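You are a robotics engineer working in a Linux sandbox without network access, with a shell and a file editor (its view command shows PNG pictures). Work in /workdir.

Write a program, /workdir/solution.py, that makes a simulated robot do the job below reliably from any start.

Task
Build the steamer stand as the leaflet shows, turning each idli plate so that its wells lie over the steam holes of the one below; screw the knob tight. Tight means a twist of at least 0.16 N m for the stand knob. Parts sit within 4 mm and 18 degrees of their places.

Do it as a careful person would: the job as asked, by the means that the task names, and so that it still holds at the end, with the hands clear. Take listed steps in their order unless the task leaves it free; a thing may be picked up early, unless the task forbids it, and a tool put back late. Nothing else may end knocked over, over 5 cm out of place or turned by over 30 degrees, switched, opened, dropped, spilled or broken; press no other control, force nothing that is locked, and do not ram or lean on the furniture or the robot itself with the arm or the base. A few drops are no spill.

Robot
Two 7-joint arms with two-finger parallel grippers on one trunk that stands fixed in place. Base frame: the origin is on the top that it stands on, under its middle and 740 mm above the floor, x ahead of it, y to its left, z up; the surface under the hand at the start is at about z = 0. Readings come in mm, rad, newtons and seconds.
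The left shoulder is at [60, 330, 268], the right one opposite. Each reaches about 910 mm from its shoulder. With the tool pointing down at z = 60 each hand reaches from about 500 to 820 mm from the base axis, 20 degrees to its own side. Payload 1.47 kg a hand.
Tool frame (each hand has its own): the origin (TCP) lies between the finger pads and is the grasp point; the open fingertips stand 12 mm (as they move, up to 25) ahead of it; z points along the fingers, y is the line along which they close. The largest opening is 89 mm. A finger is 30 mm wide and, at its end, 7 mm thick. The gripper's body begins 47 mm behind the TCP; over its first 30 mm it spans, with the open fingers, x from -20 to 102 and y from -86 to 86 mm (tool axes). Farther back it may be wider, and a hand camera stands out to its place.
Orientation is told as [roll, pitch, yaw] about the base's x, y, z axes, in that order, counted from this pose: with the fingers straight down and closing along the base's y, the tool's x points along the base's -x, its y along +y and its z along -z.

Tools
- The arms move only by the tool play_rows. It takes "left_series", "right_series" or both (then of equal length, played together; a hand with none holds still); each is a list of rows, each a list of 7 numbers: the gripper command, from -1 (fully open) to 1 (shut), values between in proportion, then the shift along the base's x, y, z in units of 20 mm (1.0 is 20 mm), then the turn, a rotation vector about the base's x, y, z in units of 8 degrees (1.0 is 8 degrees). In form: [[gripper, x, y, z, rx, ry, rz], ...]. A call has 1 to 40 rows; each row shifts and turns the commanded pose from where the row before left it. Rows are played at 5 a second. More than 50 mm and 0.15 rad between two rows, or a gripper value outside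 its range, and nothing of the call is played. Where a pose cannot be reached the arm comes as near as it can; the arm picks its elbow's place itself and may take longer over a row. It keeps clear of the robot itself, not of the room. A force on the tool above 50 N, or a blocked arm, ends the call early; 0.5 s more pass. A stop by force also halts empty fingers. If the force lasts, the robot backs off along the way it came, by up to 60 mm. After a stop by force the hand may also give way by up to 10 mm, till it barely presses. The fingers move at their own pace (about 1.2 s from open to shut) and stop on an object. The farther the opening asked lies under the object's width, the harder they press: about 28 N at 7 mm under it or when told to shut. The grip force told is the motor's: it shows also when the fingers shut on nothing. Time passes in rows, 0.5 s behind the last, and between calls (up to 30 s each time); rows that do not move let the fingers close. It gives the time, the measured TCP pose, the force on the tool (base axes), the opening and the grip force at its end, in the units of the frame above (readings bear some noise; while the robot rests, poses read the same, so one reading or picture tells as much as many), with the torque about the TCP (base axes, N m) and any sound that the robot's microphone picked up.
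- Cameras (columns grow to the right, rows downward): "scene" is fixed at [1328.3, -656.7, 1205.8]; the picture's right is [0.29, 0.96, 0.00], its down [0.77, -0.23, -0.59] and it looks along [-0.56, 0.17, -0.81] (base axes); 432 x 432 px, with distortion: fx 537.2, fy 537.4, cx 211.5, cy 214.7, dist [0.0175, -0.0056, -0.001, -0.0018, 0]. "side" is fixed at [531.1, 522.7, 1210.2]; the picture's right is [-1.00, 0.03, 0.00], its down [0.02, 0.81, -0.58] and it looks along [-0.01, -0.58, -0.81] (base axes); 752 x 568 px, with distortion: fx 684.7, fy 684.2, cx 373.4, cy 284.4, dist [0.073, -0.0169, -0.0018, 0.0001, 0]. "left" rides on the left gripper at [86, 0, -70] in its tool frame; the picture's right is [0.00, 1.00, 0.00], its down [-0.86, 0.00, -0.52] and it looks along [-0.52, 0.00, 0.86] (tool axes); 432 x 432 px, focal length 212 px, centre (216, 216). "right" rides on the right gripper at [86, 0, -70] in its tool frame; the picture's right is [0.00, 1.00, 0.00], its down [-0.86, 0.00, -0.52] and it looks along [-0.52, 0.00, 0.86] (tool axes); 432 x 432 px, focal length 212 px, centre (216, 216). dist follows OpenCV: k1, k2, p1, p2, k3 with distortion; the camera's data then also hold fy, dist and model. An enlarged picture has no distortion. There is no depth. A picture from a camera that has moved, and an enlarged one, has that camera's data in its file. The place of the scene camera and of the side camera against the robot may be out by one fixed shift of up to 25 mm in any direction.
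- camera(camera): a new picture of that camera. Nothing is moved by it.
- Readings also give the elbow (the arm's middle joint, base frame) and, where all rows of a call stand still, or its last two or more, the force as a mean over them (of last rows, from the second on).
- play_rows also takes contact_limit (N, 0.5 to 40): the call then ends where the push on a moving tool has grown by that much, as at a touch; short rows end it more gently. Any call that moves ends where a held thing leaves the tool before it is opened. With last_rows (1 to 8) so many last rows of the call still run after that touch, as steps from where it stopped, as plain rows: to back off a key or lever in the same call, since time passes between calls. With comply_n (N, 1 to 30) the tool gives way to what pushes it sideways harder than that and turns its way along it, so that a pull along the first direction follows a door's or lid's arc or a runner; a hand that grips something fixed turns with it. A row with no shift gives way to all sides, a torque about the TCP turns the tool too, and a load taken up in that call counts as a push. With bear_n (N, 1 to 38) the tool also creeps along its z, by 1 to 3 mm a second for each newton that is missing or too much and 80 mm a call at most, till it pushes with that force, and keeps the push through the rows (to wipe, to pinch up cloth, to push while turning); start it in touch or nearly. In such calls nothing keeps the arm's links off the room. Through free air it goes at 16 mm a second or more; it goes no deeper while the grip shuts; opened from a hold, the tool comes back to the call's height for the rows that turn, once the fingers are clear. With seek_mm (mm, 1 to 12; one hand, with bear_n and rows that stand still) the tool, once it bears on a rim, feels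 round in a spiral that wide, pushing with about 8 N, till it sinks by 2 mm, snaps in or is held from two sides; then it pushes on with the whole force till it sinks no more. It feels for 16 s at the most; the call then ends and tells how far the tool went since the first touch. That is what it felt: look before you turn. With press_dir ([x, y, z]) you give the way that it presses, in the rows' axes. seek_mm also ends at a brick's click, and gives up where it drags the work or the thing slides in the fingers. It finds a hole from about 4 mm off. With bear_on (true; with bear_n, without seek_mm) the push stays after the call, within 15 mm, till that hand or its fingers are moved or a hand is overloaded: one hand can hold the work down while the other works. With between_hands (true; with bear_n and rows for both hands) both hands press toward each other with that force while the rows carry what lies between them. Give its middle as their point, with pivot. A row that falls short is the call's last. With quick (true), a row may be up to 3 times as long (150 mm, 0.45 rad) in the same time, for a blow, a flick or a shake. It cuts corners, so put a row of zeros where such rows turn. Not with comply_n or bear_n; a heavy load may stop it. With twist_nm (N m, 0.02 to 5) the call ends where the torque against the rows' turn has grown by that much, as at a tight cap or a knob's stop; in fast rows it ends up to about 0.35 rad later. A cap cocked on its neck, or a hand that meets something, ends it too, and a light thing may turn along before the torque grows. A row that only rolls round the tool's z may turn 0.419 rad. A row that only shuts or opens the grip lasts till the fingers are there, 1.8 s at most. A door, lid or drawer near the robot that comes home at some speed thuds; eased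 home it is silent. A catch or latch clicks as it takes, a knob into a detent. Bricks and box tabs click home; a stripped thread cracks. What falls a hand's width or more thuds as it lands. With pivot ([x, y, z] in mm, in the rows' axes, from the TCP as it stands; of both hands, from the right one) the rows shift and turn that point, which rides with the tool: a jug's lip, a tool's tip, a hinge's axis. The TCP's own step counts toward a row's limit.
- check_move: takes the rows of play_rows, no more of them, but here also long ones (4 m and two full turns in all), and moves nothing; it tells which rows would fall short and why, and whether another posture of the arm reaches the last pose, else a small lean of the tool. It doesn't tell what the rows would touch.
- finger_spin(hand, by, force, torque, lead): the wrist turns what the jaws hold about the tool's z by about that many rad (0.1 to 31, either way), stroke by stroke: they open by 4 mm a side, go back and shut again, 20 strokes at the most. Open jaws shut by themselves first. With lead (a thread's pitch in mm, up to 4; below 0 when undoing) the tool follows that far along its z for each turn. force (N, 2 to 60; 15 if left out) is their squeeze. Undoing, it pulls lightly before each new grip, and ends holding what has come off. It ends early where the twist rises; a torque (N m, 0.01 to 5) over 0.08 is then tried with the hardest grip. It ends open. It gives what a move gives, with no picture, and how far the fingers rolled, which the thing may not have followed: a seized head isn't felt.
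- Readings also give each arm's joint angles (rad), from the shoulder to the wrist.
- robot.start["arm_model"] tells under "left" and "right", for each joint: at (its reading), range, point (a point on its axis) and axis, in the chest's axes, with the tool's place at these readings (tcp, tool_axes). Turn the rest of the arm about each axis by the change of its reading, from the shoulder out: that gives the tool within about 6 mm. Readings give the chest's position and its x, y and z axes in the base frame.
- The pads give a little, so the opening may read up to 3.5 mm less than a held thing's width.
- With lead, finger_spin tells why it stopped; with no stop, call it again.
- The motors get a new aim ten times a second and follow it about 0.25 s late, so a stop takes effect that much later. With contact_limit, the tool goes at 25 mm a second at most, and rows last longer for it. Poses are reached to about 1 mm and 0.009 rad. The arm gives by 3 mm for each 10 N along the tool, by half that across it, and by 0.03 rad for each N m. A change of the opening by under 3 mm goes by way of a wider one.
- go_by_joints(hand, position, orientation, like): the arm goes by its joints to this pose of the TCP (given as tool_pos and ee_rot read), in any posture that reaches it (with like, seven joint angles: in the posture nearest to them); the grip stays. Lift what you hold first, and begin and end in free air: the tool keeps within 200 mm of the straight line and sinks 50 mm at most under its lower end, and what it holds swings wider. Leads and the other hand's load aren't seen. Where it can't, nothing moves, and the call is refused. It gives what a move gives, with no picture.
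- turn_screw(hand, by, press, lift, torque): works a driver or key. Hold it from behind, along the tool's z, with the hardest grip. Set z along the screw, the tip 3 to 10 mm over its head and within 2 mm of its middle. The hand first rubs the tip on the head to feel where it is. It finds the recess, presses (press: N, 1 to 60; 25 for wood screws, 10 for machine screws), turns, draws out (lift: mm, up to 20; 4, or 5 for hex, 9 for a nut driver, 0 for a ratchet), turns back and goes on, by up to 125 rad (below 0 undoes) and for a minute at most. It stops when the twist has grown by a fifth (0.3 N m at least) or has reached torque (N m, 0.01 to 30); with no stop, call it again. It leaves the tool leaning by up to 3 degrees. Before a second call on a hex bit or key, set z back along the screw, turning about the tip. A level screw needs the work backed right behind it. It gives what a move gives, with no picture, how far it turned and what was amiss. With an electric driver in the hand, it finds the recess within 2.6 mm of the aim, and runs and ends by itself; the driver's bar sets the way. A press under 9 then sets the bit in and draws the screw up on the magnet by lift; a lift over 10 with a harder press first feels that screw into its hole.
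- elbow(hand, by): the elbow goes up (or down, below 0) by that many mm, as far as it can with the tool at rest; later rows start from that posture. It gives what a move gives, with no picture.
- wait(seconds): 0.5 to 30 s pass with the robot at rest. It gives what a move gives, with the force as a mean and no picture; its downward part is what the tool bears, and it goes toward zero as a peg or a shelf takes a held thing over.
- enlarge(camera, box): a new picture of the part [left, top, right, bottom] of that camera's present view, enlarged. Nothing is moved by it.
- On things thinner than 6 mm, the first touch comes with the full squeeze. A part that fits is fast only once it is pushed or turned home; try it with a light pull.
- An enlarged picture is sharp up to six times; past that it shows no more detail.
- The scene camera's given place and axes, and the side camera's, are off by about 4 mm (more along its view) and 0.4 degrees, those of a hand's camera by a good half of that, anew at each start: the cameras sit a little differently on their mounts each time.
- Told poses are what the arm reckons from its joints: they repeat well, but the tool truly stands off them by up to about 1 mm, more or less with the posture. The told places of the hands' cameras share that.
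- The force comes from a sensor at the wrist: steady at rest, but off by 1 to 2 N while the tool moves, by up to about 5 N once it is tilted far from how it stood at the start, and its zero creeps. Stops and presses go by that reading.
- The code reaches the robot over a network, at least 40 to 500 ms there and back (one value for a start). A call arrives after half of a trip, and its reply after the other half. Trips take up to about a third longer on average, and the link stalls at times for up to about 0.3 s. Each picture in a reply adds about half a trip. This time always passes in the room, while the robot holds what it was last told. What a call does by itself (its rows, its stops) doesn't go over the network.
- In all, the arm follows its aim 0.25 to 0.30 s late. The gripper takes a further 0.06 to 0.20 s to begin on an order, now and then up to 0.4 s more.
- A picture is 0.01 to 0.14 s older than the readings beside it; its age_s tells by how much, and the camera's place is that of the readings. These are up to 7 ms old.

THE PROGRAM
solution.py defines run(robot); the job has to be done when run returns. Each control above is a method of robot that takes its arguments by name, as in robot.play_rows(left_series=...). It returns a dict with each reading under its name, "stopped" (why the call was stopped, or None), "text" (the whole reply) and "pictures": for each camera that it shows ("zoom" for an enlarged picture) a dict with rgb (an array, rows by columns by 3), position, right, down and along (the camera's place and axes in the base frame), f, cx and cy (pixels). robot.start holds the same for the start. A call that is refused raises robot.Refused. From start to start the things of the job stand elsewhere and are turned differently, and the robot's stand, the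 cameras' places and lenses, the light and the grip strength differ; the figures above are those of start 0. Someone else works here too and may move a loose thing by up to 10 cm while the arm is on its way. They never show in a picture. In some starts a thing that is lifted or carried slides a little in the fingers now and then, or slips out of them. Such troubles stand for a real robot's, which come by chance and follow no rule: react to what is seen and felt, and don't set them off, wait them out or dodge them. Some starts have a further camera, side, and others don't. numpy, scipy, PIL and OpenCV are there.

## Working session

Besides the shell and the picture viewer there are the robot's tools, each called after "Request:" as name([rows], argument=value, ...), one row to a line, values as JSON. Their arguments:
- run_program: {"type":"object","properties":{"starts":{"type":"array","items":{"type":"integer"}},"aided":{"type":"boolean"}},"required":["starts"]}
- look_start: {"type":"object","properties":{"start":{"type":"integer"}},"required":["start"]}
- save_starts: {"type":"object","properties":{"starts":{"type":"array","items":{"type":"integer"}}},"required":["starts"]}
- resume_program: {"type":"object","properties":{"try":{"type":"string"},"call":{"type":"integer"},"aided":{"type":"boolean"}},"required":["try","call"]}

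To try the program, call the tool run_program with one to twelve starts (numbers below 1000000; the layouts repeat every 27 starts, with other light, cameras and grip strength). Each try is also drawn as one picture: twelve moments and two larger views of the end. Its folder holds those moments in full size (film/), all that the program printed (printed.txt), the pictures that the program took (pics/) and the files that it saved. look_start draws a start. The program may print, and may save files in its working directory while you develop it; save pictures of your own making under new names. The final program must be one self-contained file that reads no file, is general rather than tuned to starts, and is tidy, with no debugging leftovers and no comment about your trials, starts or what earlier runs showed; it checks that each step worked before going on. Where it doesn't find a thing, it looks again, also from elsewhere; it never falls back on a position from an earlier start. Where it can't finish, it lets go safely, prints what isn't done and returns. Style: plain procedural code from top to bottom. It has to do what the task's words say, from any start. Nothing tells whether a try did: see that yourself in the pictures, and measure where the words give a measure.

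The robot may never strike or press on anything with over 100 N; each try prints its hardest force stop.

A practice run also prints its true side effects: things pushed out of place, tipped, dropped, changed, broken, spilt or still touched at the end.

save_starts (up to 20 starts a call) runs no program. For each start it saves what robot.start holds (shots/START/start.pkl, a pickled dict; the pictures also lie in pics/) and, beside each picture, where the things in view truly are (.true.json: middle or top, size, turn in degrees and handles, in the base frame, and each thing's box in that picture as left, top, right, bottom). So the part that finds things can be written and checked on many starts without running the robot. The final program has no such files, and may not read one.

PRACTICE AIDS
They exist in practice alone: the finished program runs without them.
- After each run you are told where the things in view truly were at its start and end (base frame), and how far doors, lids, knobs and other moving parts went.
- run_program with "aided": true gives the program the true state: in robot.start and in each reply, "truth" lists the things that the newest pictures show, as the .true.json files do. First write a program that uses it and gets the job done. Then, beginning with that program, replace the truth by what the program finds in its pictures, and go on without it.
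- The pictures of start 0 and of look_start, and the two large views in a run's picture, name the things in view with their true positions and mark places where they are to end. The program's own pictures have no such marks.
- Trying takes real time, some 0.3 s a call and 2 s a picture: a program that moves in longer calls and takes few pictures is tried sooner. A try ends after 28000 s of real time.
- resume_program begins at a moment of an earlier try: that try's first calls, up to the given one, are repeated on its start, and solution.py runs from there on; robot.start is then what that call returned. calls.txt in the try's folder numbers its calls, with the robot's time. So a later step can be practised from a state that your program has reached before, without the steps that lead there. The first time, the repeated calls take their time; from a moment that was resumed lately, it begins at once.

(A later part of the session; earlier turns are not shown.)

```bash
cd /workdir && sed -n 1,560p solution.py
```

```text
"""Builds the steamer stand with the right arm, guided by its hand camera.

Lengths are in mm. A pose is a pair of a position and a rotation matrix in the base frame.
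A thing is a dict with its kind and its pose ("pos", "rot"). The origin of a part is the lower
mouth of its hole, and its z runs up along that hole.
"""
from functools import lru_cache

import cv2
import numpy as np
from scipy.ndimage import map_coordinates, maximum_filter
from scipy.optimize import least_squares
from scipy.spatial.transform import Rotation

X, Y, Z = np.eye(3)


# ---------------------------------------------------------------- geometry

def unit(vectors):
    return vectors / np.maximum(np.linalg.norm(vectors, axis=-1, keepdims=True), 1e-9)


def turned(rotvec):
    return Rotation.from_rotvec(rotvec).as_matrix()


def about(axis, degrees):
    return turned(axis * np.radians(degrees))


def rotvec_of(rot):
    return Rotation.from_matrix(rot).as_rotvec()


def swing(source, target):
    """The shortest turn from one direction to another, as a rotation vector."""
    normal = np.cross(source, target)
    return unit(normal) * np.arctan2(np.linalg.norm(normal), source @ target)


def heading(vector):
    return np.degrees(np.arctan2(vector[1], vector[0]))


def wrapped(degrees, period=360):
    return (degrees + period / 2) % period - period / 2


def apart(a, b):
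    """The distance between two points, seen from above."""
    return np.linalg.norm((a - b)[..., :2], axis=-1)


def circle(radius, z, count, x=0.0, y=0.0, lobes=0.0):
    angles = np.arange(count) * 2 * np.pi / count
    radii = radius + lobes * np.cos(8 * angles)
    return np.column_stack([x + radii * np.cos(angles), y + radii * np.sin(angles), np.full(count, float(z))])


def polyline(corners, step):
    corners = np.array(corners, float)
    return np.vstack([np.linspace(a, b, int(np.linalg.norm(b - a) / step), endpoint=False)
                      for a, b in zip(corners, corners[1:])])


def thing_at(kind, pos, rot=np.eye(3)):
    return {"kind": kind, "pos": np.array(pos, float), "rot": rot}


def to_tool(pose, thing):
    return {**thing, "pos": (thing["pos"] - pose[0]) @ pose[1], "rot": pose[1].T @ thing["rot"]}


def from_tool(pose, thing):
    return {**thing, "pos": pose[1] @ thing["pos"] + pose[0], "rot": pose[1] @ thing["rot"]}


def pose_that_puts(held, pos, rot):
    """The pose of the tool at which a thing, given in the tool's frame, stands so."""
    tool = rot @ held["rot"].T
    return pos - tool @ held["pos"], tool


# ---------------------------------------------------------------- what the things look like

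def edge(points, face=1, wall=None, bead=0.0):
    """Rows of point, tangent, wall normal, face side and bead radius for a closed edge.

    The edge shows where its face (1 up, -1 down) or its wall faces the camera. wall is the rise
    of that wall's normal in degrees, 0 being outward. A bead's outline lies beside its middle line.
    """
    tangents = unit(np.roll(points, -1, 0) - np.roll(points, 1, 0))
    normals = np.zeros_like(points)
    if wall is not None:
        normals = np.cross(tangents, Z) * np.cos(np.radians(wall)) + Z * np.sin(np.radians(wall))
    return np.column_stack([points, tangents, normals, np.tile([face, bead], (len(points), 1))])


def rim_edges(radius, z, count):
    return [edge(circle(radius, z, count), bead=side) for side in (0.7, -0.7)]


def spacer_edges(length):
    return [edge(circle(8.8, length, 32), 1, 0), edge(circle(5.35, length, 24), 1),
            edge(circle(8.8, 0, 32), -1, 0), edge(circle(5.35, 0, 24), -1)]


def idli_edges():
    steam_holes = [hole for angle in (60, 180, 300)
                   for hole in np.vstack([49 * X, circle(8.6, 0, 6, x=49)]) @ about(Z, angle).T]
    return [edge(circle(4.5, 1.3, 24)), *rim_edges(70.2, 9.5, 30),
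            *(edge(circle(WELL_RADIUS, 1.3, 30, x, y)) for x, y, _ in WELLS),
            *(edge(circle(2.35, 1.3, 5, x, y)) for x, y, _ in steam_holes)]


WELLS, WELL_RADIUS = circle(38.55, 0, 3), 25.8
BOARD_HALF, BOARD_TOP = 162.5, 12.0
BOARD_RIM = polyline([(x * BOARD_HALF, y * BOARD_HALF, BOARD_TOP)
                      for x, y in ((1, 1), (-1, 1), (-1, -1), (1, -1), (1, 1))], 5)
ROD_TOP = 214.0
EDGES = {kind: np.vstack(edges) for kind, edges in {
    "board": [edge(BOARD_RIM[::2], 0, 168), edge(BOARD_RIM[::2] * [1, 1, 0], 0, 0)],
    "leaflet": [edge(polyline([(-30, -210, 60), (0, -210, 2), (0, 210, 2), (-30, 210, 60)], 6))[1:-1]],
    "rim": [edge(circle(69.1, 0, 60))],
    "foot": [edge(circle(60.8, 3.5, 60))],
    "stand": [edge(circle(60.8, 3.5, 60)), edge(circle(13.1, 13, 16))],
    "tip": [edge(circle(3, ROD_TOP, 32), 1, 0), edge(circle(3.9, ROD_TOP - 1.6, 16), 0, 60)],
    "pan": [*rim_edges(69, 21.2, 60), edge(circle(64.5, 3.1, 60), 0, 165), edge(circle(12.3, 3.1, 20), 0, 12),
            edge(circle(8.4, 22, 24)), edge(circle(4.5, 22, 24))],
    "idli": idli_edges(),
    "long": spacer_edges(26),
    "short": spacer_edges(14),
    "knob": [edge(circle(15.6, 25.5, 48, lobes=0.65), 1, 0), edge(circle(16.6, 11.5, 48, lobes=0.85), -1, -30),
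             edge(circle(9.4, 0, 32), -1, -40)],
}.items()}
# Round walls, whose outline depends on the viewpoint: radius, lower end, upper end, points a side.
WALLS = {"stand": [(4, 25, 205, 20)], "tip": [(4, 180, 194, 6), (3.95, 197, 211, 8)], "long": [(9, 2, 24, 12)],
         "short": [(9, 2, 12, 8)], "knob": [(16, 12, 23, 10), (9.5, 1, 7, 6)]}


def outline(thing, eye):
    """The points and tangents of the edges of a thing that show from the eye."""
    eye = (eye - thing["pos"]) @ thing["rot"]
    rows = EDGES[thing["kind"]]
    sight = unit(eye - rows[:, :3])
    facing = (sight[:, 2] * rows[:, 9] > 0.1) | (np.sum(sight * rows[:, 6:9], 1) > 0.1)
    points = [(rows[:, :3] + unit(np.cross(rows[:, 3:6], sight)) * rows[:, 10:])[facing]]
    tangents = [rows[facing, 3:6]]
    for radius, low, high, count in WALLS.get(thing["kind"], []):
        if (high - low) * np.hypot(*unit(eye)[:2]) > 0.55 * radius:
            for side in (radius, -radius):
                points.append(unit(np.cross(Z, eye)) * side + np.outer(np.linspace(low, high, count), Z))
                tangents.append(np.tile(Z, (count, 1)))
    return np.vstack(points) @ thing["rot"].T + thing["pos"], np.vstack(tangents) @ thing["rot"].T


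# ---------------------------------------------------------------- finding things in pictures

def project(view, points):
    local = (points - view["eye"]) @ view["axes"]
    return view["f"] * local[..., :2] / np.maximum(local[..., 2:], 1.0) + view["centre"]


def sight_line(view, pixel):
    return unit(view["axes"] @ np.append((pixel - view["centre"]) / view["f"], 1))


def point_at_height(view, pixel, z):
    ray = sight_line(view, pixel)
    return view["eye"] + ray * (z - view["eye"][2]) / ray[2]


def crossing(views, points):
    """The place nearest to the lines from each view's eye through its point."""
    across = [np.eye(3) - np.outer(*[unit(point - view["eye"])] * 2) for view, point in zip(views, points)]
    return np.linalg.solve(sum(across), sum(matrix @ point for matrix, point in zip(across, points)))


def is_shown(view, pixels):
    return map_coordinates(view["clear"], np.atleast_2d(pixels).T[::-1], order=0) > 0


def drawn_outline(view, thing):
    """The outline's points that the view shows, with their pixels and the edge normals there."""
    points, tangents = outline(thing, view["eye"])
    pixels = project(view, points)
    along = unit(project(view, points + 0.1 * tangents) - pixels)
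    shown = is_shown(view, pixels)
    return points[shown], pixels[shown], (along[:, ::-1] * [1, -1])[shown], len(points)


def from_above(view, half=420, scale=1.5):
    """The same view as a camera at that place would see it looking straight down."""
    size = int(2 * half / scale)
    level = {"eye": view["eye"], "axes": np.diag([1.0, -1.0, -1.0]), "f": view["eye"][2] / scale,
             "centre": np.full(2, size / 2)}
    lens = [np.array([[v["f"], 0, v["centre"][0]], [0, v["f"], v["centre"][1]], [0, 0, 1]]) @ v["axes"].T
            for v in (level, view)]
    warp = lens[0] @ np.linalg.inv(lens[1])
    level["rgb"] = cv2.warpPerspective(view["rgb"], warp, (size, size), borderMode=cv2.BORDER_REPLICATE)
    level["clear"] = cv2.warpPerspective(view["clear"], warp, (size, size), flags=cv2.INTER_NEAREST)
    return level


def edge_field(view, tint=None):
    """Edge directions as complex numbers, near 1 in size on a clear edge.

    With a tint, they point to where that mix of colours grows. Without, their angle is doubled,
    so that it does not matter which side of an edge is the brighter.
    """
    smooth = cv2.GaussianBlur(view["rgb"], (0, 0), 1.5)
    slope = (cv2.Sobel(smooth, -1, 1, 0) + 1j * cv2.Sobel(smooth, -1, 0, 1)) / 8
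    field, faint = (np.mean(slope ** 2, 2), 3.0) if tint is None else (slope @ np.float32(tint), 2.0)
    return field / (np.abs(field) + faint) * view["clear"]


def match_map(view, field, thing, reach, power=2):
    """How well the thing's outline lies on edges, for each shift of up to reach pixels."""
    points, tangents = outline(thing, view["eye"])
    pixels = project(view, points)
    along = unit(project(view, points + 0.1 * tangents) - pixels)
    weights = ((along[:, 1] + 1j * along[:, 0]) ** power).astype(np.complex64)
    size = 2 * reach + 1
    total = np.zeros((size, size), np.float32)
    for (u, v), weight in zip(np.rint(pixels).astype(int) - reach, weights):
        patch = field[max(v, 0):max(v + size, 0), max(u, 0):max(u + size, 0)]
        top, left = max(-v, 0), max(-u, 0)
        total[top:top + patch.shape[0], left:left + patch.shape[1]] += (patch * weight).real
    return total / len(points)


def shifted(view, thing, shift):
    """The thing moved so that it shifts by so many pixels in the view: level, unless seen from the side."""
    sight = outline(thing, view["eye"])[0].mean(0) - view["eye"]
    ray = sight_line(view, project(view, view["eye"] + sight) + shift)
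    normal = Z if abs(unit(sight)[2]) > 0.45 else sight
    return {**thing, "pos": thing["pos"] + ray * (sight @ normal) / (ray @ normal) - sight}


def peaks(scores, least, spacing):
    """The pixels of the local maxima of a map, best first."""
    rows, columns = np.nonzero((scores == maximum_filter(scores, spacing)) & (scores > least))
    return np.column_stack([columns, rows])[np.argsort(-scores[rows, columns])]


def matches(view, field, guesses, reach, power=2):
    """The guesses, each shifted by up to reach mm to where it matches best, the best of them first."""
    found = []
    for guess in guesses:
        depth = (outline(guess, view["eye"])[0].mean(0) - view["eye"]) @ view["axes"][:, 2]
        pixels = int(reach * view["f"] / max(depth, 60))
        _, score, _, at = cv2.minMaxLoc(match_map(view, field, guess, pixels, power))
        found.append({**shifted(view, guess, np.array(at) - pixels), "score": score})
    return sorted(found, key=lambda thing: -thing["score"])


def best(things):
    return max(things, key=lambda thing: thing["score"])


def edge_offsets(view, pixels, normals, reach):
    """How far along each normal the nearest clear edge lies, and how clear it is (0 to 1)."""
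    steps = np.arange(-reach - 1, reach + 1.1, 0.5)
    at = (pixels[:, None] + normals[:, None] * steps[:, None]).astype(np.float32)
    aside = (normals[:, None, ::-1] * [1, -1]).astype(np.float32)
    smooth = cv2.GaussianBlur(view["rgb"], (0, 0), 0.8)
    profile = np.mean([cv2.remap(smooth, at + aside * k, None, cv2.INTER_LINEAR, borderMode=cv2.BORDER_REPLICATE)
                       for k in (-1, 0, 1)], 0)
    slope = np.sqrt(np.mean((profile[:, 2:] - profile[:, :-2]) ** 2, 2))
    before, here, after, steps = slope[:, :-2], slope[:, 1:-1], slope[:, 2:], steps[2:-2]
    merit = np.sqrt(here) * ((here >= before) & (here > after)) * np.exp(-(steps / reach) ** 2)
    peak = np.arange(len(pixels)), merit.argmax(1)
    bend = np.minimum(before[peak] - 2 * here[peak] + after[peak], -1e-6)
    offsets = steps[peak[1]] + np.clip(0.25 * (before[peak] - after[peak]) / bend, -0.25, 0.25)
    return offsets, (merit[peak] > 0) * here[peak] ** 2 / (here[peak] ** 2 + 6)


def fitted(views, guess, slack, axes=np.eye(3)):
    """The pose near the guess at which the thing's outline lies on the edges in all the views.

    slack tells how far off the guess may be along (mm) and about (degrees) the given axes.
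    The result's score is the share of the outline that was found.
    """
    thing = dict(guess)
    slack = np.concatenate([slack[:3], np.radians(slack[3:])]) + 1e-6
    change = np.zeros(6)
    for reach in (8, 6, 4, 3, 2, 2):
        slopes, offsets, clarity, expected = [], [], [], 0
        for view in views:
            points, pixels, normals, count = drawn_outline(view, thing)
            expected += count
            if len(points):
                motions = [*axes.T, *(np.cross(axis, points - thing["pos"]) for axis in axes.T)]
                slopes.append(np.column_stack([np.sum((project(view, points + 1e-3 * motion) - pixels) * normals, 1)
                                               for motion in motions]) * 1e3)
                found = edge_offsets(view, pixels, normals, reach)
                offsets.append(found[0])
                clarity.append(found[1])
        if not slopes:
            return {**guess, "score": 0.0}
        slopes, offsets, clarity = np.vstack(slopes), np.concatenate(offsets), np.concatenate(clarity)
        step = np.zeros(6)
        for _ in range(5):
            weights = 0.2 * clarity / (1 + ((offsets - slopes @ step) / (0.3 * reach)) ** 2) ** 2
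            step = np.linalg.solve((slopes.T * weights) @ slopes + np.diag(slack ** -2),
                                   (slopes.T * weights) @ offsets - change / slack ** 2)
        change += step
        thing["pos"] = thing["pos"] + axes @ step[:3]
        thing["rot"] = turned(axes @ step[3:]) @ thing["rot"]
    on_edge = clarity * np.exp(-((offsets - slopes @ step) / 1.2) ** 2)
    thing["score"] = on_edge.sum() / max(len(on_edge), 0.4 * expected)
    return thing


# ---------------------------------------------------------------- the arm and the room it needs

DOWN = np.diag([-1.0, 1.0, -1.0])
CAMERA_POS = np.array([85.7, 0.0, -69.9])
CAMERA_AXES = about(Y, -31.15) @ about(Z, 90)
ALONG, OUTWARD = unit(X - Y), unit(X + Y)  # along the table, and away from the wall behind it
ELBOW_ROOM = 140  # how far the elbow may go from the shoulder toward that wall
CRUISE = 320  # a height of the tool that clears everything on the table


def hand_rot(yaw, lean=0.0):
    """The tool pointing down; a lean above 0 raises the camera's side."""
    return about(Z, yaw) @ DOWN @ about(Y, lean)


def arm_of(start):
    model, chest, axes = start["arm_model"]["right"], start["chest position"], np.array(start["chest axes"])
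    arm = {"at": np.array(model["at"]), "limits": np.array(model["range"]) + [0.1, -0.1],
           "points": model["point"] @ axes + chest, "axes": unit(model["axis"] @ axes),
           "tcp": model["tcp"] @ axes + chest, "tool": (model["tool_axes"] @ axes).T,
           "twists": np.zeros((7, 4, 4))}
    arm["limits"][3, 0] = 0.75  # short of a straight elbow
    for twist, point, axis in zip(arm["twists"], arm["points"], arm["axes"]):
        twist[:3] = np.column_stack([np.cross(np.eye(3), axis), np.cross(point, axis)])
    return arm


def arm_at(arm, joints):
    """The tool's pose and the joints' points and axes at these joint angles."""
    angles = (joints - arm["at"])[:, None, None]
    frames = np.eye(4) + np.sin(angles) * arm["twists"] + (1 - np.cos(angles)) * arm["twists"] @ arm["twists"]
    for i in range(1, 7):
        frames[i] = frames[i - 1] @ frames[i]
    rots, shifts = frames[:, :3, :3], frames[:, :3, 3]
    return (rots[6] @ arm["tcp"] + shifts[6], rots[6] @ arm["tool"],
            np.einsum("nij,nj->ni", rots, arm["points"]) + shifts, np.einsum("nij,nj->ni", rots, arm["axes"]))


def joints_for(arm, joints, pose, moving=np.ones(7)):
    """The joint angles near these that give the pose by the moving joints, or None."""
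    for _ in range(20):
        pos, rot, points, axes = arm_at(arm, joints)
        error = np.concatenate([(pose[0] - pos) / 1000, 0.3 * rotvec_of(pose[1] @ rot.T)])
        if error @ error < 1e-7:
            return joints
        jacobian = np.vstack([np.cross(axes, pos - points).T / 1000, 0.3 * axes.T]) * moving
        step = jacobian.T @ np.linalg.solve(jacobian @ jacobian.T + 1e-5 * np.eye(6), error)
        joints = joints + step * min(1, 0.5 / abs(step).max())
    return None


def in_range(arm, joints):
    return joints is not None and np.all((arm["limits"][:, 0] < joints) & (joints < arm["limits"][:, 1]))


def posture(job, pose, swivel=0.0):
    """The joint angles for a pose with the elbow up and the upper arm turned by swivel, or None."""
    bearing = heading(pose[0] - 247 * pose[1][:, 2] - job["shoulder"])
    roll = np.radians(wrapped(bearing - heading(turned(swing(pose[1][:, 2], -Z)) @ pose[1][:, 0])))
    joints = joints_for(job["arm"], np.array([np.radians(bearing) - swivel, 0.2, swivel, 1.7, 0, 1.24, roll]),
                        pose, np.arange(7) != 2)
    if joints is not None:
        joints[6] = wrapped(joints[6], 2 * np.pi)
    return joints if in_range(job["arm"], joints) else None


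def fingertips(opening):
    """How far the fingertips stand ahead of the TCP."""
    return np.sqrt(55 ** 2 - (opening / 2 - 9) ** 2) - 30


def gripper_boxes(opening):
    """The hand as boxes in the tool frame, each a lower and an upper corner; the four pad boxes come first."""
    tip, gap = fingertips(opening), opening / 2
    boxes = []
    for half, thick, back, front in ((15.5, 8, tip - 15, tip), (15.5, 13, tip - 37, tip - 15),
                                     (18, 42, -100, tip - 37)):
        boxes += [[(-half, gap, back), (half, gap + thick, front)], [(-half, -gap - thick, back), (half, -gap, front)]]
    return np.array(boxes + [[(-20, -55, -77), (37, 55, -44)], [(-38, -58, -150), (38, 58, -77)],
                             [(-58, -30, -120), (-34, 30, -80)], [(37, -20, -77), (102, 20, -62)],
                             [(37, -20, -140), (111, 20, -77)], [(-46, -80, -295), (46, 46, -150)]])


def box_corners(boxes):
    return np.stack([boxes[:, list(pick), [0, 1, 2]] for pick in np.ndindex(2, 2, 2)], 1)


def box_distance(boxes, points):
    if not len(points):
        return np.inf
    outside = np.maximum(np.maximum(boxes[:, :1] - points, points - boxes[:, 1:]), 0)
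    return np.sqrt(np.einsum("bpi,bpi->bp", outside, outside).min())


def post(radius, low, high, count, step):
    return np.vstack([circle(radius, z, count) for z in np.linspace(low, high, int((high - low) / step) + 2)])


def dished(points):
    """Points of a plate's deck, sunk where its wells are."""
    off_centre = np.min([apart(points, well) for well in WELLS], 0) / WELL_RADIUS
    return points - np.outer(13.3 * np.clip(1 - off_centre ** 2, 0, 1), Z)


DECK = np.vstack([circle(radius, 0, count) for radius, count in ((61, 36), (50, 30), (38.5, 24), (26, 15), (14, 9))])
# Points on the skin of each kind of thing.
SKINS = {
    "board": BOARD_RIM,
    "leaflet": np.array([(3 - 138 * up - back * 60 * (1 - up), y, 267 * up)
                         for up in np.linspace(0, 1, 18) for y in np.linspace(-215, 215, 24)
                         for back in ((0, 1) if abs(y) > 210 else (0,))]),
    "stand": np.vstack([circle(62, 5, 48), circle(40, 9, 16), circle(15, 15, 8), post(4, 15, ROD_TOP, 4, 8)]),
    "pan": np.vstack([circle(70, 22, 72), circle(66, 0, 48), DECK + 3 * Z, post(9, 10, 22, 8, 20)]),
    "idli": np.vstack([circle(71, 11, 72), circle(69, 0, 48), dished(DECK + 1.3 * Z)]),
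    "long": post(9, 0, 26, 12, 20),
    "short": post(9, 0, 14, 12, 20),
    "knob": np.vstack([post(17, 11, 26, 20, 20), circle(9, 0, 12)]),
}


def skin(thing):
    return SKINS[thing["kind"]] @ thing["rot"].T + thing["pos"]


def floor_height(boards, points, margin=0.0):
    """The height of what lies under the points: a board or the table."""
    heights = np.zeros(np.shape(points)[:-1])
    for board in boards:
        local = (points - board["pos"]) @ board["rot"]
        heights = np.where(abs(local[..., :2]).max(-1) < BOARD_HALF + margin, BOARD_TOP, heights)
    return heights


def obstacles(job, but=None):
    """Points on everything that the arm has to keep clear of."""
    foot = job["shoulder"] * [1, 1, 0]
    things = job["boards"] + job["leaflets"] + job["stack"] + [t for t in job["loose"] if t is not but]
    return np.vstack([post(50, 0, 600, 16, 30), post(50, 15, 170, 16, 25) + foot, circle(66, 15, 32) + foot,
                      *map(skin, things)])


def hand_clearance(job, points, pose, boxes):
    """How far the hand is from the points; below 0 if it reaches into the table or a board."""
    corners = box_corners(boxes).reshape(-1, 3) @ pose[1].T + pose[0]
    if np.any(corners[:, 2] < floor_height(job["boards"], corners) + 1):
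        return -1.0
    local = (points - pose[0]) @ pose[1]
    return box_distance(boxes, local[np.all((local > boxes.min((0, 1)) - 40) & (local < boxes.max((0, 1)) + 40), 1)])


def arm_clearance(job, points, joints, boxes):
    """How far the arm is from the points and the wall, and the hand from the shoulder."""
    pos, rot, at, axes = arm_at(job["arm"], joints)
    if (at[0] - at[3]) @ OUTWARD > ELBOW_ROOM:
        return -1.0
    kink = at[4] - 342 * axes[4]
    bulges = at[0] + 70 * axes[1], kink - 65 * axes[3], at[4] - 62 * axes[5]
    links = [(at[0], at[2], 55), (bulges[0], bulges[0] + 130 * axes[2], 55), (at[3] - 65 * axes[3], at[3], 55),
             (kink, at[4], 46), (bulges[1], bulges[1] + 130 * axes[4], 48),
             (bulges[2], bulges[2] - 130 * axes[4], 45), (at[4], pos - 247 * rot[:, 2], 46)]
    tall = points[(points[:, 2] > 60) & (apart(points, at[0]) > 70)]
    gaps = [box_distance(boxes, (at[0] + np.outer([-60, 0], Z) - pos) @ rot) - 65,
            box_distance(boxes, (bulges[0] - pos)[None] @ rot) - 55]
    for a, b, radius in links:
        share = np.clip((tall - a) @ (b - a) / ((b - a) @ (b - a)), 0, 1)
        gaps += [np.linalg.norm(tall - a - np.outer(share, b - a), axis=1).min() - radius,
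                 min(a[2], b[2]) - radius - 45]
    return min(gaps)


def straight(start, goal, step=25.0):
    """The poses along a straight way, one for each row."""
    shift, turn = goal[0] - start[0], rotvec_of(goal[1] @ start[1].T)
    count = int(max(np.linalg.norm(shift) / step, np.linalg.norm(turn) / 0.12)) + 1
    return [(start[0] + shift * k / count, turned(turn * k / count) @ start[1]) for k in range(1, count + 1)]


def is_clear(job, joints, pose, points, boxes, margin):
    return hand_clearance(job, points, pose, boxes) >= margin and arm_clearance(job, points, joints, boxes) >= 10


def can_follow(job, joints, poses, points, boxes, margin):
    """Whether rows through these poses are within reach and clear of the points."""
    for pose in poses:
        before, joints = joints, joints_for(job["arm"], joints, pose)
        if not (in_range(job["arm"], joints) and abs(joints - before).max() < 0.5 and
                is_clear(job, joints, pose, points, boxes, margin)):
            return False
    return True


def hand_boxes(job):
    """The boxes of the hand as it is now, with some round what it holds."""
    boxes = gripper_boxes(job["opening"])
    if job["held"] is None:
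        return boxes
    points = skin(job["held"])
    slices = np.array_split(points[np.argsort(points[:, 1])], len(points) // 30 + 1)
    return np.vstack([boxes, [[part.min(0), part.max(0)] for part in slices]])


def within_ring(job, pos, inner, outer):
    """The nearest place whose distance from the shoulder, seen from above, lies between the two."""
    distance = apart(pos, job["shoulder"])
    return pos + unit((pos - job["shoulder"]) * [1, 1, 0]) * (np.clip(distance, inner, outer) - distance)


def short_legs(job, start, stop):
    """The stop, with more stops before it if the swing there is wide, so that the arm keeps to the checked path."""
    first, midway, last = (arm_at(job["arm"], joints)[0] for joints in np.linspace(start, stop[1], 3))
    bulge = np.linalg.norm(midway - (first + last) / 2)
    count = int(max(np.sqrt(bulge / 45), abs(stop[1] - start)[4] / 0.6)) + 1
    between = np.linspace(start, stop[1], count + 1)[1:-1]
    return [*((arm_at(job["arm"], joints)[:2], joints) for joints in between), stop]


def way_to(job, goal, joints):
    """The stops (a pose and its joint angles) of a free way to the goal, straight in the joints, or None."""
    points, boxes = obstacles(job), hand_boxes(job)
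    if not is_clear(job, joints, goal, points, boxes, 6):
        return None
    margin = np.clip(min(hand_clearance(job, points, pose, boxes) for pose in (job["pose"], goal)) * 0.6, 2, 25)

    def above(pose, height, inner=380):
        pose = within_ring(job, np.append(pose[0][:2], max(pose[0][2], height)), inner, 570), pose[1]
        if posture(job, pose) is None:
            pose = pose[0], turned(swing(pose[1][:, 2], -Z)) @ pose[1]
        return pose, posture(job, pose)

    def is_free(a, b):
        count = int((abs(b - a) / [0.05, 0.05, 0.05, 0.06, 0.1, 0.1, 0.2]).max()) + 2
        return all(is_clear(job, angles, arm_at(job["arm"], angles)[:2], points, boxes, margin)
                   for angles in np.linspace(a, b, count + 1)[1:-1])

    up, over, high_up, high_over = (above(pose, z) for z in (CRUISE, CRUISE + 80) for pose in (job["pose"], goal))
    sheer = [above(job["pose"], z, 260) for z in np.arange(job["pose"][0][2], CRUISE, 70) + 70]
    for stops in ([], [up], [over], [up, over], [high_up], [high_over], [high_up, high_over],
                  sheer, sheer + [high_over]):
        track = [job["joints"], *(stop[1] for stop in stops), joints]
        if all(angles is not None for angles in track) and all(map(is_free, track, track[1:])):
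            return [leg for start, stop in zip(track, [*stops, (goal, joints)]) for leg in short_legs(job, start, stop)]
    return None


def way_down(job, hover, poses, points, boxes, margin):
```

```bash
cd /workdir && sed -n 561,1080p solution.py
```

```text
    """A way to the hovering pose, in a posture from which rows can go on through the poses, or None."""
    for swivel in (0.0, 0.7, -0.7):
        joints = posture(job, hover, swivel)
        if joints is not None and can_follow(job, joints, poses, points, boxes, margin):
            way = way_to(job, hover, joints)
            if way:
                return way
    return None


# ---------------------------------------------------------------- moving and looking

def note(job, reply):
    """Keeps the readings of a reply."""
    job["pose"] = (reply["right_tool_pos"] + job["bias"],
                   Rotation.from_euler("xyz", reply["right_ee_rot"]).as_matrix() @ DOWN)
    job["joints"] = np.array(reply["right_joint angles"], float)
    job["opening"] = float(reply["right_opening"])
    return reply


def row(grip, shift=(0, 0, 0), turn=(0, 0, 0)):
    return [float(value) for value in (grip, *np.divide(shift, 20), *np.degrees(turn) / 8)]


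def play(job, poses, **options):
    """Moves the hand through the poses, lets it settle and tells whether it got to the last."""
    poses = poses + poses[-1:]
    for first in range(0, len(poses), 40):
        part = [job["pose"], *poses[first:first + 40]]
        rows = [row(job["grip"], b[0] - a[0], rotvec_of(b[1] @ a[1].T)) for a, b in zip(part, part[1:])]
        reply = note(job, job["robot"].play_rows(right_series=rows, **options))
        pos, rot = job["pose"]
        if reply["stopped"] or np.linalg.norm(pos - part[-1][0]) > 6 or np.linalg.norm(rot - part[-1][1]) > 0.05:
            return False
    return True


def shift_by(job, shift, step=25.0, **options):
    return play(job, straight(job["pose"], (job["pose"][0] + shift, job["pose"][1]), step), **options)


def lower_to(job, pose, step, limit):
    """Goes gently to a pose and tells how far above it the hand ended."""
    play(job, straight(job["pose"], pose, step), contact_limit=limit)
    return job["pose"][0][2] - pose[0][2]


def rise(job, lift=0):
    """Takes the hand straight up by so much, and further till it is clear of everything."""
    points, boxes, (pos, rot) = obstacles(job), hand_boxes(job), job["pose"]
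    while lift < 250 and hand_clearance(job, points, (pos + lift * Z, rot), boxes) < 20:
        lift += 10
    return lift == 0 or shift_by(job, lift * Z, 15)


def go(job, way):
    """Moves the arm along a way, in shorter legs where one is refused, and tells whether it got to its end."""
    for (pos, rot), joints in way:
        try:
            reply = job["robot"].go_by_joints(hand="right", position=pos.tolist(), like=joints.tolist(),
                                              orientation=Rotation.from_matrix(rot @ DOWN).as_euler("xyz").tolist())
            arrived = not note(job, reply)["stopped"] and np.linalg.norm(job["pose"][0] - pos) < 6
        except job["robot"].Refused:
            halfway = (job["joints"] + joints) / 2
            arrived = (abs(joints - halfway).max() > 0.2 and
                       go(job, [(arm_at(job["arm"], halfway)[:2], halfway), ((pos, rot), joints)]))
        if not arrived:
            return False
    return True


def travel(job, goal):
    way = way_down(job, goal, [], None, None, 0)
    return way is not None and go(job, way)


def set_opening(job, width):
    job["grip"] = float(np.clip(1 - width / 44.5, -1, 1))
    note(job, job["robot"].play_rows(right_series=[row(job["grip"])]))


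def camera_at(job, pose):
    """Where the hand's camera is and looks at this pose, with what is known of its mounting error."""
    axes = pose[1] @ CAMERA_AXES
    return {"eye": pose[0] + pose[1] @ CAMERA_POS + axes @ job["mount"][:3], "axes": axes @ turned(job["mount"][3:]),
            "f": job["lens"]["f"], "centre": np.array([job["lens"]["cx"], job["lens"]["cy"]]) - 0.5, "pose": pose}


def covered(view, things, margin):
    """A mask of where these things lie in a view."""
    mask = np.zeros_like(view["clear"])
    for thing in things:
        points = skin(thing)
        for part in (points[:72], points[72:]) if thing["kind"] == "stand" else (points,):
            cv2.fillConvexPoly(mask, cv2.convexHull(np.int32(project(view, part))), 1)
    return maximum_filter(mask, 2 * margin + 1) > 0


def view_of(job, picture):
    """A picture of the hand's camera, with its true place and a mask of what the hand does not hide."""
    rot = Rotation.from_matrix(np.column_stack([picture["right"], picture["down"], picture["along"]])
                               @ CAMERA_AXES.T).as_matrix()
    pos = picture["position"] - rot @ CAMERA_POS
    view = {**camera_at(job, (pos, rot)), "f": picture["f"], "centre": np.array([picture["cx"], picture["cy"]]) - 0.5,
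            "rgb": np.float32(picture["rgb"] * job["gains"]), "clear": np.zeros(picture["rgb"].shape[:2], np.uint8)}
    view["clear"][3:-3, 3:-3] = 1
    for corners in box_corners(gripper_boxes(job["opening"])[:7]):
        corners[:, 2] = np.maximum(corners[:, 2], -75)
        cv2.fillConvexPoly(view["clear"], cv2.convexHull(np.int32(project(view, corners @ rot.T + pos))), 0)
    if job["held"] is not None:
        view["clear"][covered(view, [from_tool(view["pose"], job["held"])], 4)] = 0
    return view


def look(job, point=None, radius=None):
    """A new view: the whole picture, or enlarged to so many mm round a point."""
    if point is None:
        picture = job["robot"].camera(camera="right")["pictures"]["right"]
    else:
        camera, size = camera_at(job, job["pose"]), len(job["lens"]["rgb"])
        depth = max((point - camera["eye"]) @ camera["axes"][:, 2], 30)
        side = int(np.clip(2 * radius * camera["f"] * np.linalg.norm(point - camera["eye"]) / depth ** 2,
                           size / 6, size))
        left, top = (int(value) for value in np.clip(project(camera, point) - side / 2, 0, size - side))
        picture = job["robot"].enlarge(camera="right", box=[left, top, left + side, top + side])["pictures"]["zoom"]
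    view = view_of(job, picture)
    # A picture tells the pose more finely than the readings do, and shows by how much they are off.
    job["bias"] += 0.15 * (view["pose"][0] - job["pose"][0])
    job["pose"] = view["pose"]
    return view


def pose_for_eye(eye, rot):
    return eye - rot @ CAMERA_POS, rot


# ---------------------------------------------------------------- finding the things on the table

ORDER = ["stand", "pan", "short", "pan"] + ["long", "idli"] * 4 + ["short", "knob"]  # as on the leaflet
NAMES = {"pan": "dhokla pan", "idli": "idli plate", "long": "long spacer", "short": "short spacer", "knob": "knob"}
DISCS, SPACERS = ("pan", "idli"), ("long", "short")
LENGTH = {"stand": 14.0, "pan": 22.0, "idli": 2.35, "long": 26.0, "short": 14.0, "knob": 26.0}  # from seat to seat
RADIUS = {"stand": 62.0, "pan": 70.0, "idli": 71.0, "long": 8.6, "short": 8.6, "knob": 16.3}
RIM_HEIGHT = {"pan": 21.2, "idli": 9.5}
# The ways in which a small part can rest: the tilt of its hole, and the turns in which it then looks different.
RESTING = {"long": [(0, [0]), (90, range(0, 180, 12))], "short": [(0, [0]), (90, range(0, 180, 12))],
           "knob": [(0, range(0, 45, 9)), (90, range(0, 360, 12)), (180, range(0, 45, 9))]}
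TILTS = [np.eye(3)] + [about(about(Z, angle) @ X, 10) for angle in range(0, 360, 30)]
# Places of the camera that together show the table: along it, outward and the tool's lean.
VIEWPOINTS = [(610, 170, 14), (340, 170, 12), (880, 170, 24)]
OTHER_VIEWPOINTS = [(940, 60, 28), (750, 290, 20), (720, 20, 14), (490, 90, 14), (480, 290, 14), (230, 300, 12)]


def middle(thing):
    return thing["pos"] + thing["rot"][:, 2] * LENGTH[thing["kind"]] / 2


def is_lying(thing):
    return abs(thing["rot"][2, 2]) < 0.6


def visit(job, viewpoint):
    along, outward, lean = viewpoint
    return travel(job, pose_for_eye(along * ALONG + outward * OUTWARD + 440 * Z, hand_rot(135, lean)))


def ring_places(view, kind, z):
    """The places where a wide view shows a ring of this kind at this height, clearest first."""
    level = from_above(view)
    ring, reach = thing_at(kind, [*view["eye"][:2], z]), len(level["rgb"]) // 2
    scores = match_map(level, edge_field(level), ring, reach)
    return [shifted(level, ring, pixel - reach)["pos"] for pixel in peaks(scores, 0.33, 41)]


def spot_places(job, view):
    """The places where a wide view shows something small on the table that is not yet known."""
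    level = from_above(view)
    shade = np.log(cv2.GaussianBlur(level["rgb"], (0, 0), 1) + 15)
    contrast = np.min([np.linalg.norm(shade - np.roll(shade, (round(u), round(v)), (0, 1)), axis=2)
                       for u, v, _ in circle(16, 0, 16)], 0)
    unknown = ~covered(level, job["leaflets"] + job["stack"] + job["loose"], 2) & (level["clear"] > 0)
    contrast = cv2.GaussianBlur(contrast * unknown, (0, 0), 2.5)
    ground = cv2.medianBlur(cv2.convertScaleAbs(level["rgb"], alpha=0.8), 41)
    # The table is cooler in colour than the floor round it.
    table = maximum_filter(1.03 * ground[..., 1:].mean(2) > ground[..., 0], 25) | covered(level, job["boards"], 8)
    return [point_at_height(level, pixel, 22) for pixel in peaks(contrast, 0.09, 13) if table[pixel[1], pixel[0]]]


def disc_in(view, near, reach, kinds=DISCS):
    """The pan or plate that best explains the view, with the middle of its rim near a place."""
    field, found = edge_field(view), []
    for kind in kinds:
        yaws, turns = (range(0, 120, 5), (-4, 0, 4)) if kind == "idli" else ([0], [0])
        level = matches(view, field,
                        [thing_at(kind, near - RIM_HEIGHT[kind] * Z, about(Z, yaw)) for yaw in yaws], reach)[0]
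        guesses = [thing_at(kind, level["pos"] - drop * Z, tilt @ level["rot"] @ about(Z, turn))
                   for tilt in TILTS for drop in (0, 7) for turn in turns]
        found += [fitted([view], guess, [8, 8, 6, 10, 10, 10 * (kind == "idli")])
                  for guess in matches(view, field, guesses, 12)[:4]]
    return best(found)


def is_brass(view, thing):
    glare = view["rgb"].min(2) > 215
    colours = view["rgb"][covered(view, [thing], 0) & (view["clear"] > 0) & ~glare]
    yellow = (colours[:, :2].mean(1) - colours[:, 2]) / (colours.max(1) + 40)
    return np.sum(yellow > 0.19) > 0.15 * len(colours)


def small_part_in(view, near, reach, floor, kinds=(*SPACERS, "knob")):
    """The spacer or knob, standing or lying, that best explains the view near a place."""
    field, found = edge_field(view), []
    for kind in kinds:
        for tilt, yaws in RESTING[kind]:
            rots = [about(Z, yaw) @ about(Y, tilt) @ about(Z, 22.5) for yaw in yaws]
            centre = np.append(near[:2], floor + (RADIUS[kind] if tilt == 90 else LENGTH[kind] / 2))
            guesses = [thing_at(kind, centre - rot[:, 2] * LENGTH[kind] / 2, rot) for rot in rots]
            for guess in matches(view, field, guesses, reach)[:2]:
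                thing = fitted([view], guess, [3, 3, 4, 0, 0, 8 * (len(guesses) > 1)])
                found.append({**thing, "score": thing["score"] * (is_brass(view, thing) == (kind == "short"))})
    return best(found)


def settled(job, view, thing):
    """A small part, put at the height at which it rests on the table or on a board, whichever fits better."""
    level = middle(thing)[2] - (RADIUS[thing["kind"]] if is_lying(thing) else LENGTH[thing["kind"]] / 2)
    sight, slack = middle(thing) - view["eye"], [3, 3, 0.3, 0, 0, 5 * (is_lying(thing) or thing["kind"] == "knob")]
    found = [fitted([view], {**thing, "pos": thing["pos"] + sight * (floor - level) / sight[2], "floor": floor}, slack)
             for floor in (0.0, BOARD_TOP)]
    return max(found, key=lambda t: t["score"] + 0.25 * (floor_height(job["boards"], middle(t), 4) == t["floor"]))


def balance_colours(job, views):
    """Takes the colour cast out of all later views, going by the boards, which are grey."""
    colours = [colour for view in views for colour in view["rgb"][view["clear"] * covered(view, job["boards"], 0) > 0]]
    if colours:
        grey = np.percentile(colours, 30, axis=0) + 1
        job["gains"] *= grey.mean() / grey


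def find_fixtures(job, viewpoints):
    """Finds the boards, which are darker than the table, and the leaflet, which is warmer."""
    levels = [from_above(look(job), 560, 4) for viewpoint in viewpoints if visit(job, viewpoint)]
    boards = [matches(level, edge_field(level, [-0.15] * 3),
                      [thing_at("board", level["eye"] * [1, 1, 0], about(Z, yaw)) for yaw in range(0, 90, 2)],
                      240, 1)[0] for level in levels]
    for board in sorted(boards, key=lambda thing: -thing["score"]):
        if board["score"] > 0.28 and all(apart(board["pos"], other["pos"]) > 2 * BOARD_HALF for other in job["boards"]):
            job["boards"].append(board)
    for level in levels:
        behind = level["eye"] * [1, 1, 0] - OUTWARD * ((level["eye"] - job["shoulder"]) @ OUTWARD - 150)
        leaflet = matches(level, edge_field(level, [0.8, 0, -0.5]) * ~covered(level, job["boards"], 3),
                          [thing_at("leaflet", behind, about(Z, yaw)) for yaw in range(15, 76, 2)], 220, 1)[0]
        if leaflet["score"] > 0.35:
            job["leaflets"] = [best(job["leaflets"] + [leaflet])]
    balance_colours(job, levels)


def missing_kinds(job):
    """The kinds of which fewer have been found than are still needed."""
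    found = [thing["kind"] for thing in job["stack"] + job["loose"]]
    return {kind for kind in ORDER if found.count(kind) < ORDER.count(kind)}


def is_vacant(job, place, kind):
    return all(apart(place, middle(t)) > 0.75 * (RADIUS[t["kind"]] + RADIUS[kind]) for t in job["stack"] + job["loose"])


def find_parts(job, view, extent):
    """Adds the parts that a wide view shows, each checked in an enlarged view, and gives the doubtful ones."""
    def is_new(place, kind):
        return (abs((place - view["eye"]) @ ALONG) < extent and is_shown(open_view, project(view, place))[0] and
                110 < apart(place, job["shoulder"]) < 990 and (place - job["shoulder"]) @ OUTWARD > -60 and
                is_vacant(job, place, kind))

    open_view, doubtful = {"clear": view["clear"] * ~covered(view, job["leaflets"], 0)}, []
    for place in ring_places(view, "rim", 30):
        if missing_kinds(job) & set(DISCS) and is_new(place, "pan"):
            disc = disc_in(look(job, place, 85), [*place[:2], 33], 14)
            if disc["score"] > 0.48:
                job["loose"].append(disc)
    for place in [place for place in spot_places(job, view) if is_new(place, "long")][:16]:
        if missing_kinds(job) - set(DISCS) and is_new(place, "long"):
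            close = look(job, place, 40)
            part = small_part_in(close, place, 14, BOARD_TOP / 2)
            if part["score"] > 0.47 and is_new(middle(part), part["kind"]):
                sure = part["score"] > (0.6 if is_lying(part) else 0.52)  # any corner looks a little like a lying part
                (job["loose"] if sure else doubtful).append(settled(job, close, part))
    return doubtful


def survey(job):
    """Finds the loose parts anew, from further viewpoints too if some are missing."""
    job["loose"], views, doubtful = [], [], []
    # After a survey that missed something, the viewpoints move, and the glare with them.
    aside = about(Z, 140 * job["failed_surveys"]) @ X * 60 * (job["failed_surveys"] > 0)
    for viewpoint in VIEWPOINTS + OTHER_VIEWPOINTS:
        if (viewpoint in VIEWPOINTS or missing_kinds(job)) and visit(job, viewpoint + aside):
            views.append(look(job))
            for name in ("boards", "leaflets"):
                job[name] = [fitted(views, thing, [8, 8, 0, 0, 0, 3]) for thing in job[name]]
            doubtful += find_parts(job, views[-1], 180 if viewpoint == VIEWPOINTS[0] else 280)
    missing = missing_kinds(job)
    job["failed_surveys"] += bool(missing)
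    for part in sorted(doubtful, key=lambda thing: -thing["score"]):
        if part["kind"] in missing and is_vacant(job, middle(part), part["kind"]):
            job["loose"].append(part)


def rod_in(view, pos, reach):
    guess = matches(view, edge_field(view), [thing_at("tip", pos)], reach)[0]
    return fitted([view], guess, [5, 5, 1, 0, 0, 0])


def put_stack(job, pos):
    """Notes that the rod, with all that is on it, runs through this place."""
    shift = (pos - job["stack"][0]["pos"]) * [1, 1, 0]
    for thing in job["stack"]:
        thing["pos"] = thing["pos"] + shift


def measure_turn(job, plate):
    """Brings the turn of a plate on the stand up to date."""
    rim = plate["pos"] + RIM_HEIGHT["idli"] * Z
    found = disc_in(look(job, rim, 85), rim, 8, ["idli"])
    if found["score"] > 0.5:
        plate["rot"] = found["rot"]


def find_stand(job):
    """Looks for the stand by its widest ring and its rod, and tells whether it was found."""
    top = next((thing for thing in job["stack"][::-1] if thing["kind"] in DISCS), None)
    ring = ("rim", top["pos"][2] + RIM_HEIGHT[top["kind"]]) if top else ("foot", 0)
    for viewpoint in VIEWPOINTS[:1] + OTHER_VIEWPOINTS[1:] + VIEWPOINTS[1:]:
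        if not visit(job, viewpoint):
            continue
        view = look(job)
        for place in [place * [1, 1, 0] for place in ring_places(view, *ring)[:6]]:
            if not is_shown(view, project(view, place + ROD_TOP * Z))[0]:
                continue
            rod = rod_in(look(job, place + ROD_TOP * Z, 30), place, 14)
            if rod["score"] > 0.55:
                job["stack"] = job["stack"] or [thing_at("stand", floor_height(job["boards"], place) * Z)]
                put_stack(job, rod["pos"])
                if top and top["kind"] == "idli":
                    measure_turn(job, top)
                return True
    return False


def calibrate(job):
    """Works out how the hand's camera sits on its mount, from views of the rod's tip from all round."""
    stand, sightings = job["stack"][0]["pos"], []
    bearing = heading(stand - job["shoulder"])
    for yaw, lean, distance, aside in ((130, 5, 150, 0), (85, -8, 150, 30), (180, 30, 230, -60),
                                       (285, 0, 145, -20), (240, -8, 220, 70), (170, -6, 150, 0)):
        rot = hand_rot(bearing + yaw, lean)
        if travel(job, pose_for_eye(stand + ROD_TOP * Z + rot @ (aside * Y - distance * CAMERA_AXES[:, 2]), rot)):
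            view = look(job, stand + ROD_TOP * Z, 28)
            rod = rod_in(view, stand, 18)
            if rod["score"] > 0.45:
                sightings.append((view, project(view, rod["pos"] + ROD_TOP * Z)))

    def misses(unknown):
        tip, gaps = stand + ROD_TOP * Z + unknown[6:], []
        for view, pixel in sightings:
            camera = {**camera_at({**job, "mount": unknown[:6]}, view["pose"]),
                      "f": view["f"], "centre": view["centre"]}
            gaps += list((project(camera, tip) - pixel) * np.linalg.norm(tip - camera["eye"]) / view["f"])
        return np.concatenate([gaps, 0.4 * unknown / [3, 3, 3, 0.004, 0.004, 0.004, 50, 50, 0.5]])

    if len(sightings) < 4:
        return False
    result = least_squares(misses, np.zeros(9))
    if abs(result.fun[:-9]).max() > 1.2:
        return False
    job["mount"] = result.x[:6]
    job["stack"][0]["pos"] = stand + result.x[6:]
    return True


# ---------------------------------------------------------------- picking a part up

GRIPPED = {"pan": (1, 10), "idli": (1, 10), "long": (13, 21), "short": (13, 21), "knob": (28, 37)}  # the opening
PINCH = np.array([0.0, 0.0, 20.0])  # about where the pads hold a part, in the tool frame
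LEANS = (0, -15, -24, -32, -40, 25, 50, 57)
FIRST_STROKE, STROKE, LOBE = 225, 270, 45  # degrees by which the knob is turned at a time, and between its lobes
PITCH = 1.25  # of the rod's thread
KNOB_GRIP, KNOB_OPENING = 33 * Z, 48  # where the TCP is while the knob is screwed, and the opening between strokes
TIGHT = 0.16  # N m


def seat_of(job):
    """Where the next part comes to rest on the stand."""
    return job["stack"][0]["pos"] + Z * sum(LENGTH[thing["kind"]] for thing in job["stack"])


def tip_of(job):
    return job["stack"][0]["pos"] + ROD_TOP * Z


def slant_of(kind, axis):
    """The lean of the tool at which a part with this axis, in the tool frame, stands upright."""
    return round(wrapped(np.degrees(np.arctan2(axis[0], -axis[2])), 180 if kind in SPACERS else 360))


def can_stand(slant):
    return -46 < slant < 60


def can_thread(kind, pos, axis, rod_length):
    """Whether a small part held so can go down that much rod; the knob has to be about in line with the wrist."""
    if kind == "knob":
        return axis[2] < -0.985 and abs(pos[0] + 19 * axis[0]) < 7
    rod = pos + np.outer(np.arange(0, rod_length + 5, 5), axis)
    return -50 < slant_of(kind, axis) < 80 and box_distance(gripper_boxes(18)[6:], rod) > 6


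@lru_cache(maxsize=None)
def holds(kind, lean, slant, rod_length):
    """Good places in the tool frame for the middle of a small part, with their costs.

    There is one for each zone of the pads, so that the fingers can keep off things near by.
    """
    up, axis, length = Z @ hand_rot(0, lean), Z @ hand_rot(0, slant), LENGTH[kind]
    tip, chosen = fingertips(2 * RADIUS[kind]), {}
    corners = np.array([[15.5, 0, tip], [-15.5, 0, tip]])
    gripped = np.outer(np.arange(12 if kind == "knob" else 0.5, length) - length / 2, axis)
    for place in (np.array([x, 0.0, tip - depth]) for x in range(-14, 15, 2) for depth in range(-6, 18)):
        contact = np.sum((abs(place + gripped)[:, 0] < 14) & ((place + gripped)[:, 2] < tip - 2))
        height = ((corners - place) @ up).min() + (length / 2 if abs(up @ axis) > 0.6 else RADIUS[kind])
        overhang = max(0, 2.5 - length / 2 - ((corners - place) @ axis).min())
        if contact < 7 or height < 2:
            continue
        cost = (abs(lean) + abs(place[0])) / 4 + 1.5 * max(0, 14 - contact) + 2 * max(0, 4 - height)
        if all(can_thread(kind, place - a * length / 2, a, rod_length + 8)
               for a in (axis @ about(Y, -3), axis @ about(Y, 3))):
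            cost += 2 * overhang
        else:
            cost += 50 + 2 * overhang if can_stand(slant) else 100  # it has to be set down and gripped anew
        zone = height // 5, (place[0] + 3) // 6
        if zone not in chosen or cost < chosen[zone][0]:
            chosen[zone] = cost, place
    return list(chosen.values())


def side_grasps(thing, rod_length):
    """Ways to grip a small part across its hole. A lean lets the rod pass by the hand."""
    kind, axis = thing["kind"], thing["rot"][:, 2]
    if is_lying(thing):
        turns = [(abs(roll), about(axis, roll) @ about(Z, heading(axis) + yaw))
                 for yaw in (0, 180) for roll in (0, 11, -11)]
    else:
        turns = [(3 * (kind == "knob" and yaw % 45 > 0), about(Z, heading(thing["rot"][:, 0]) + 22.5 + yaw))
                 for yaw in range(0, 360, 15)]
    for lean in LEANS:
        for extra, turn in turns:
            rot = turn @ hand_rot(0, lean)
            for cost, place in holds(kind, lean, slant_of(kind, axis @ rot), round(rod_length)):
                for spare in (14, 8):
                    yield {"cost": cost + extra + 14 - spare, "pose": (middle(thing) - rot @ place, rot),
                           "opening": 2 * RADIUS[kind] + spare, "away": Z if extra < 5 else -rot[:, 2]}


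def rim_grasps(thing):
    """Ways to pinch a disc's rim. A roll toward its middle lengthens the arm's reach."""
    for roll in (8, 14, 20, 26, 31, 0) if thing["kind"] == "pan" else (0, 10):
        height, depth = (15, 9 - roll / 6) if thing["kind"] == "pan" else (6.5, 3.2 - roll / 10)
        for angle in range(0, 360, 12):
            frame = thing["rot"] @ about(Z, angle - heading(thing["rot"][:, 0]))
            rot = frame @ DOWN @ about(X, -roll)
            pos = thing["pos"] + frame @ [0, 2.8 - RADIUS[thing["kind"]], height] + rot[:, 2] * (depth - fingertips(5))
            yield {"cost": 1.5 * abs(roll - 8 * (thing["kind"] == "pan")), "pose": (pos, rot),
                   "opening": 22 - roll / 5, "away": -rot[:, 2]}


def plan_grasp(job, things, rod_length, turn_cost=0.04):
    """The best grasp of any of the things that the arm can get to, or None."""
    grasps, chosen = [], None
    for thing in things:
        points = obstacles(job, but=thing)
        # Things close to the stand go first, since the growing stack hems them in.
        wait = 0.7 * min(apart(thing["pos"], job["stack"][0]["pos"]), 170)
        misses = [rot for pos, rot in job["misses"] if apart(pos, middle(thing)) < RADIUS[thing["kind"]] + 25]
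        for grasp in rim_grasps(thing) if thing["kind"] in DISCS else side_grasps(thing, rod_length):
            pos, rot = grasp["pose"]
            turn = np.degrees(np.arccos(np.clip((np.sum(rot * job["pose"][1]) - 1) / 2, -1, 1)))
            strain = max(0, abs(apart(pos, job["shoulder"]) - 480) - 150) / 5
            failed = sum(25 + 30 * (np.sum(rot * other) > 2.9) for other in misses)
            grasps.append({**grasp, "thing": thing, "points": points,
                           "cost": grasp["cost"] + turn_cost * turn + strain + wait + failed})
    for grasp in sorted(grasps, key=lambda grasp: grasp["cost"]):
        if chosen and grasp["cost"] > chosen["cost"] - 1:
            break
        (pos, rot), boxes = grasp["pose"], gripper_boxes(grasp["opening"])
        gap = hand_clearance(job, grasp["points"], (pos, rot), boxes)
        grasp["cost"] += 0.4 * max(0, 12 - gap) ** 2
        if gap < 2.5 or (chosen and grasp["cost"] > chosen["cost"] - 1):
            continue
        near = pos + 30 * grasp["away"], rot
        hover = within_ring(job, near[0] + 75 * Z, 310, 900), rot
        way = way_down(job, hover, straight(hover, near) + straight(near, (pos, rot)), grasp.pop("points"), boxes, 2.5)
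        if way:
            chosen = {**grasp, "near": near, "hover": hover, "way": way}
    return chosen


def look_again(job, thing):
    """Brings a thing's pose up to date from close by, and tells whether it is still about there."""
    kind = thing["kind"]
    least = 0.35 if kind == "knob" else 0.42  # the black knob shows few of its edges
    if kind in DISCS:
        rim = thing["pos"] + thing["rot"][:, 2] * RIM_HEIGHT[kind]
        view = look(job, rim, 85)
        found = best([disc_in(view, rim, 20, [kind]), fitted([view], thing, [4, 4, 4, 5, 5, 5 * (kind == "idli")])])
    else:
        view = look(job, middle(thing), 10 + 4 * RADIUS[kind])
        found = small_part_in(view, middle(thing), 12, thing["floor"], [kind])
        if found["score"] > least:
```

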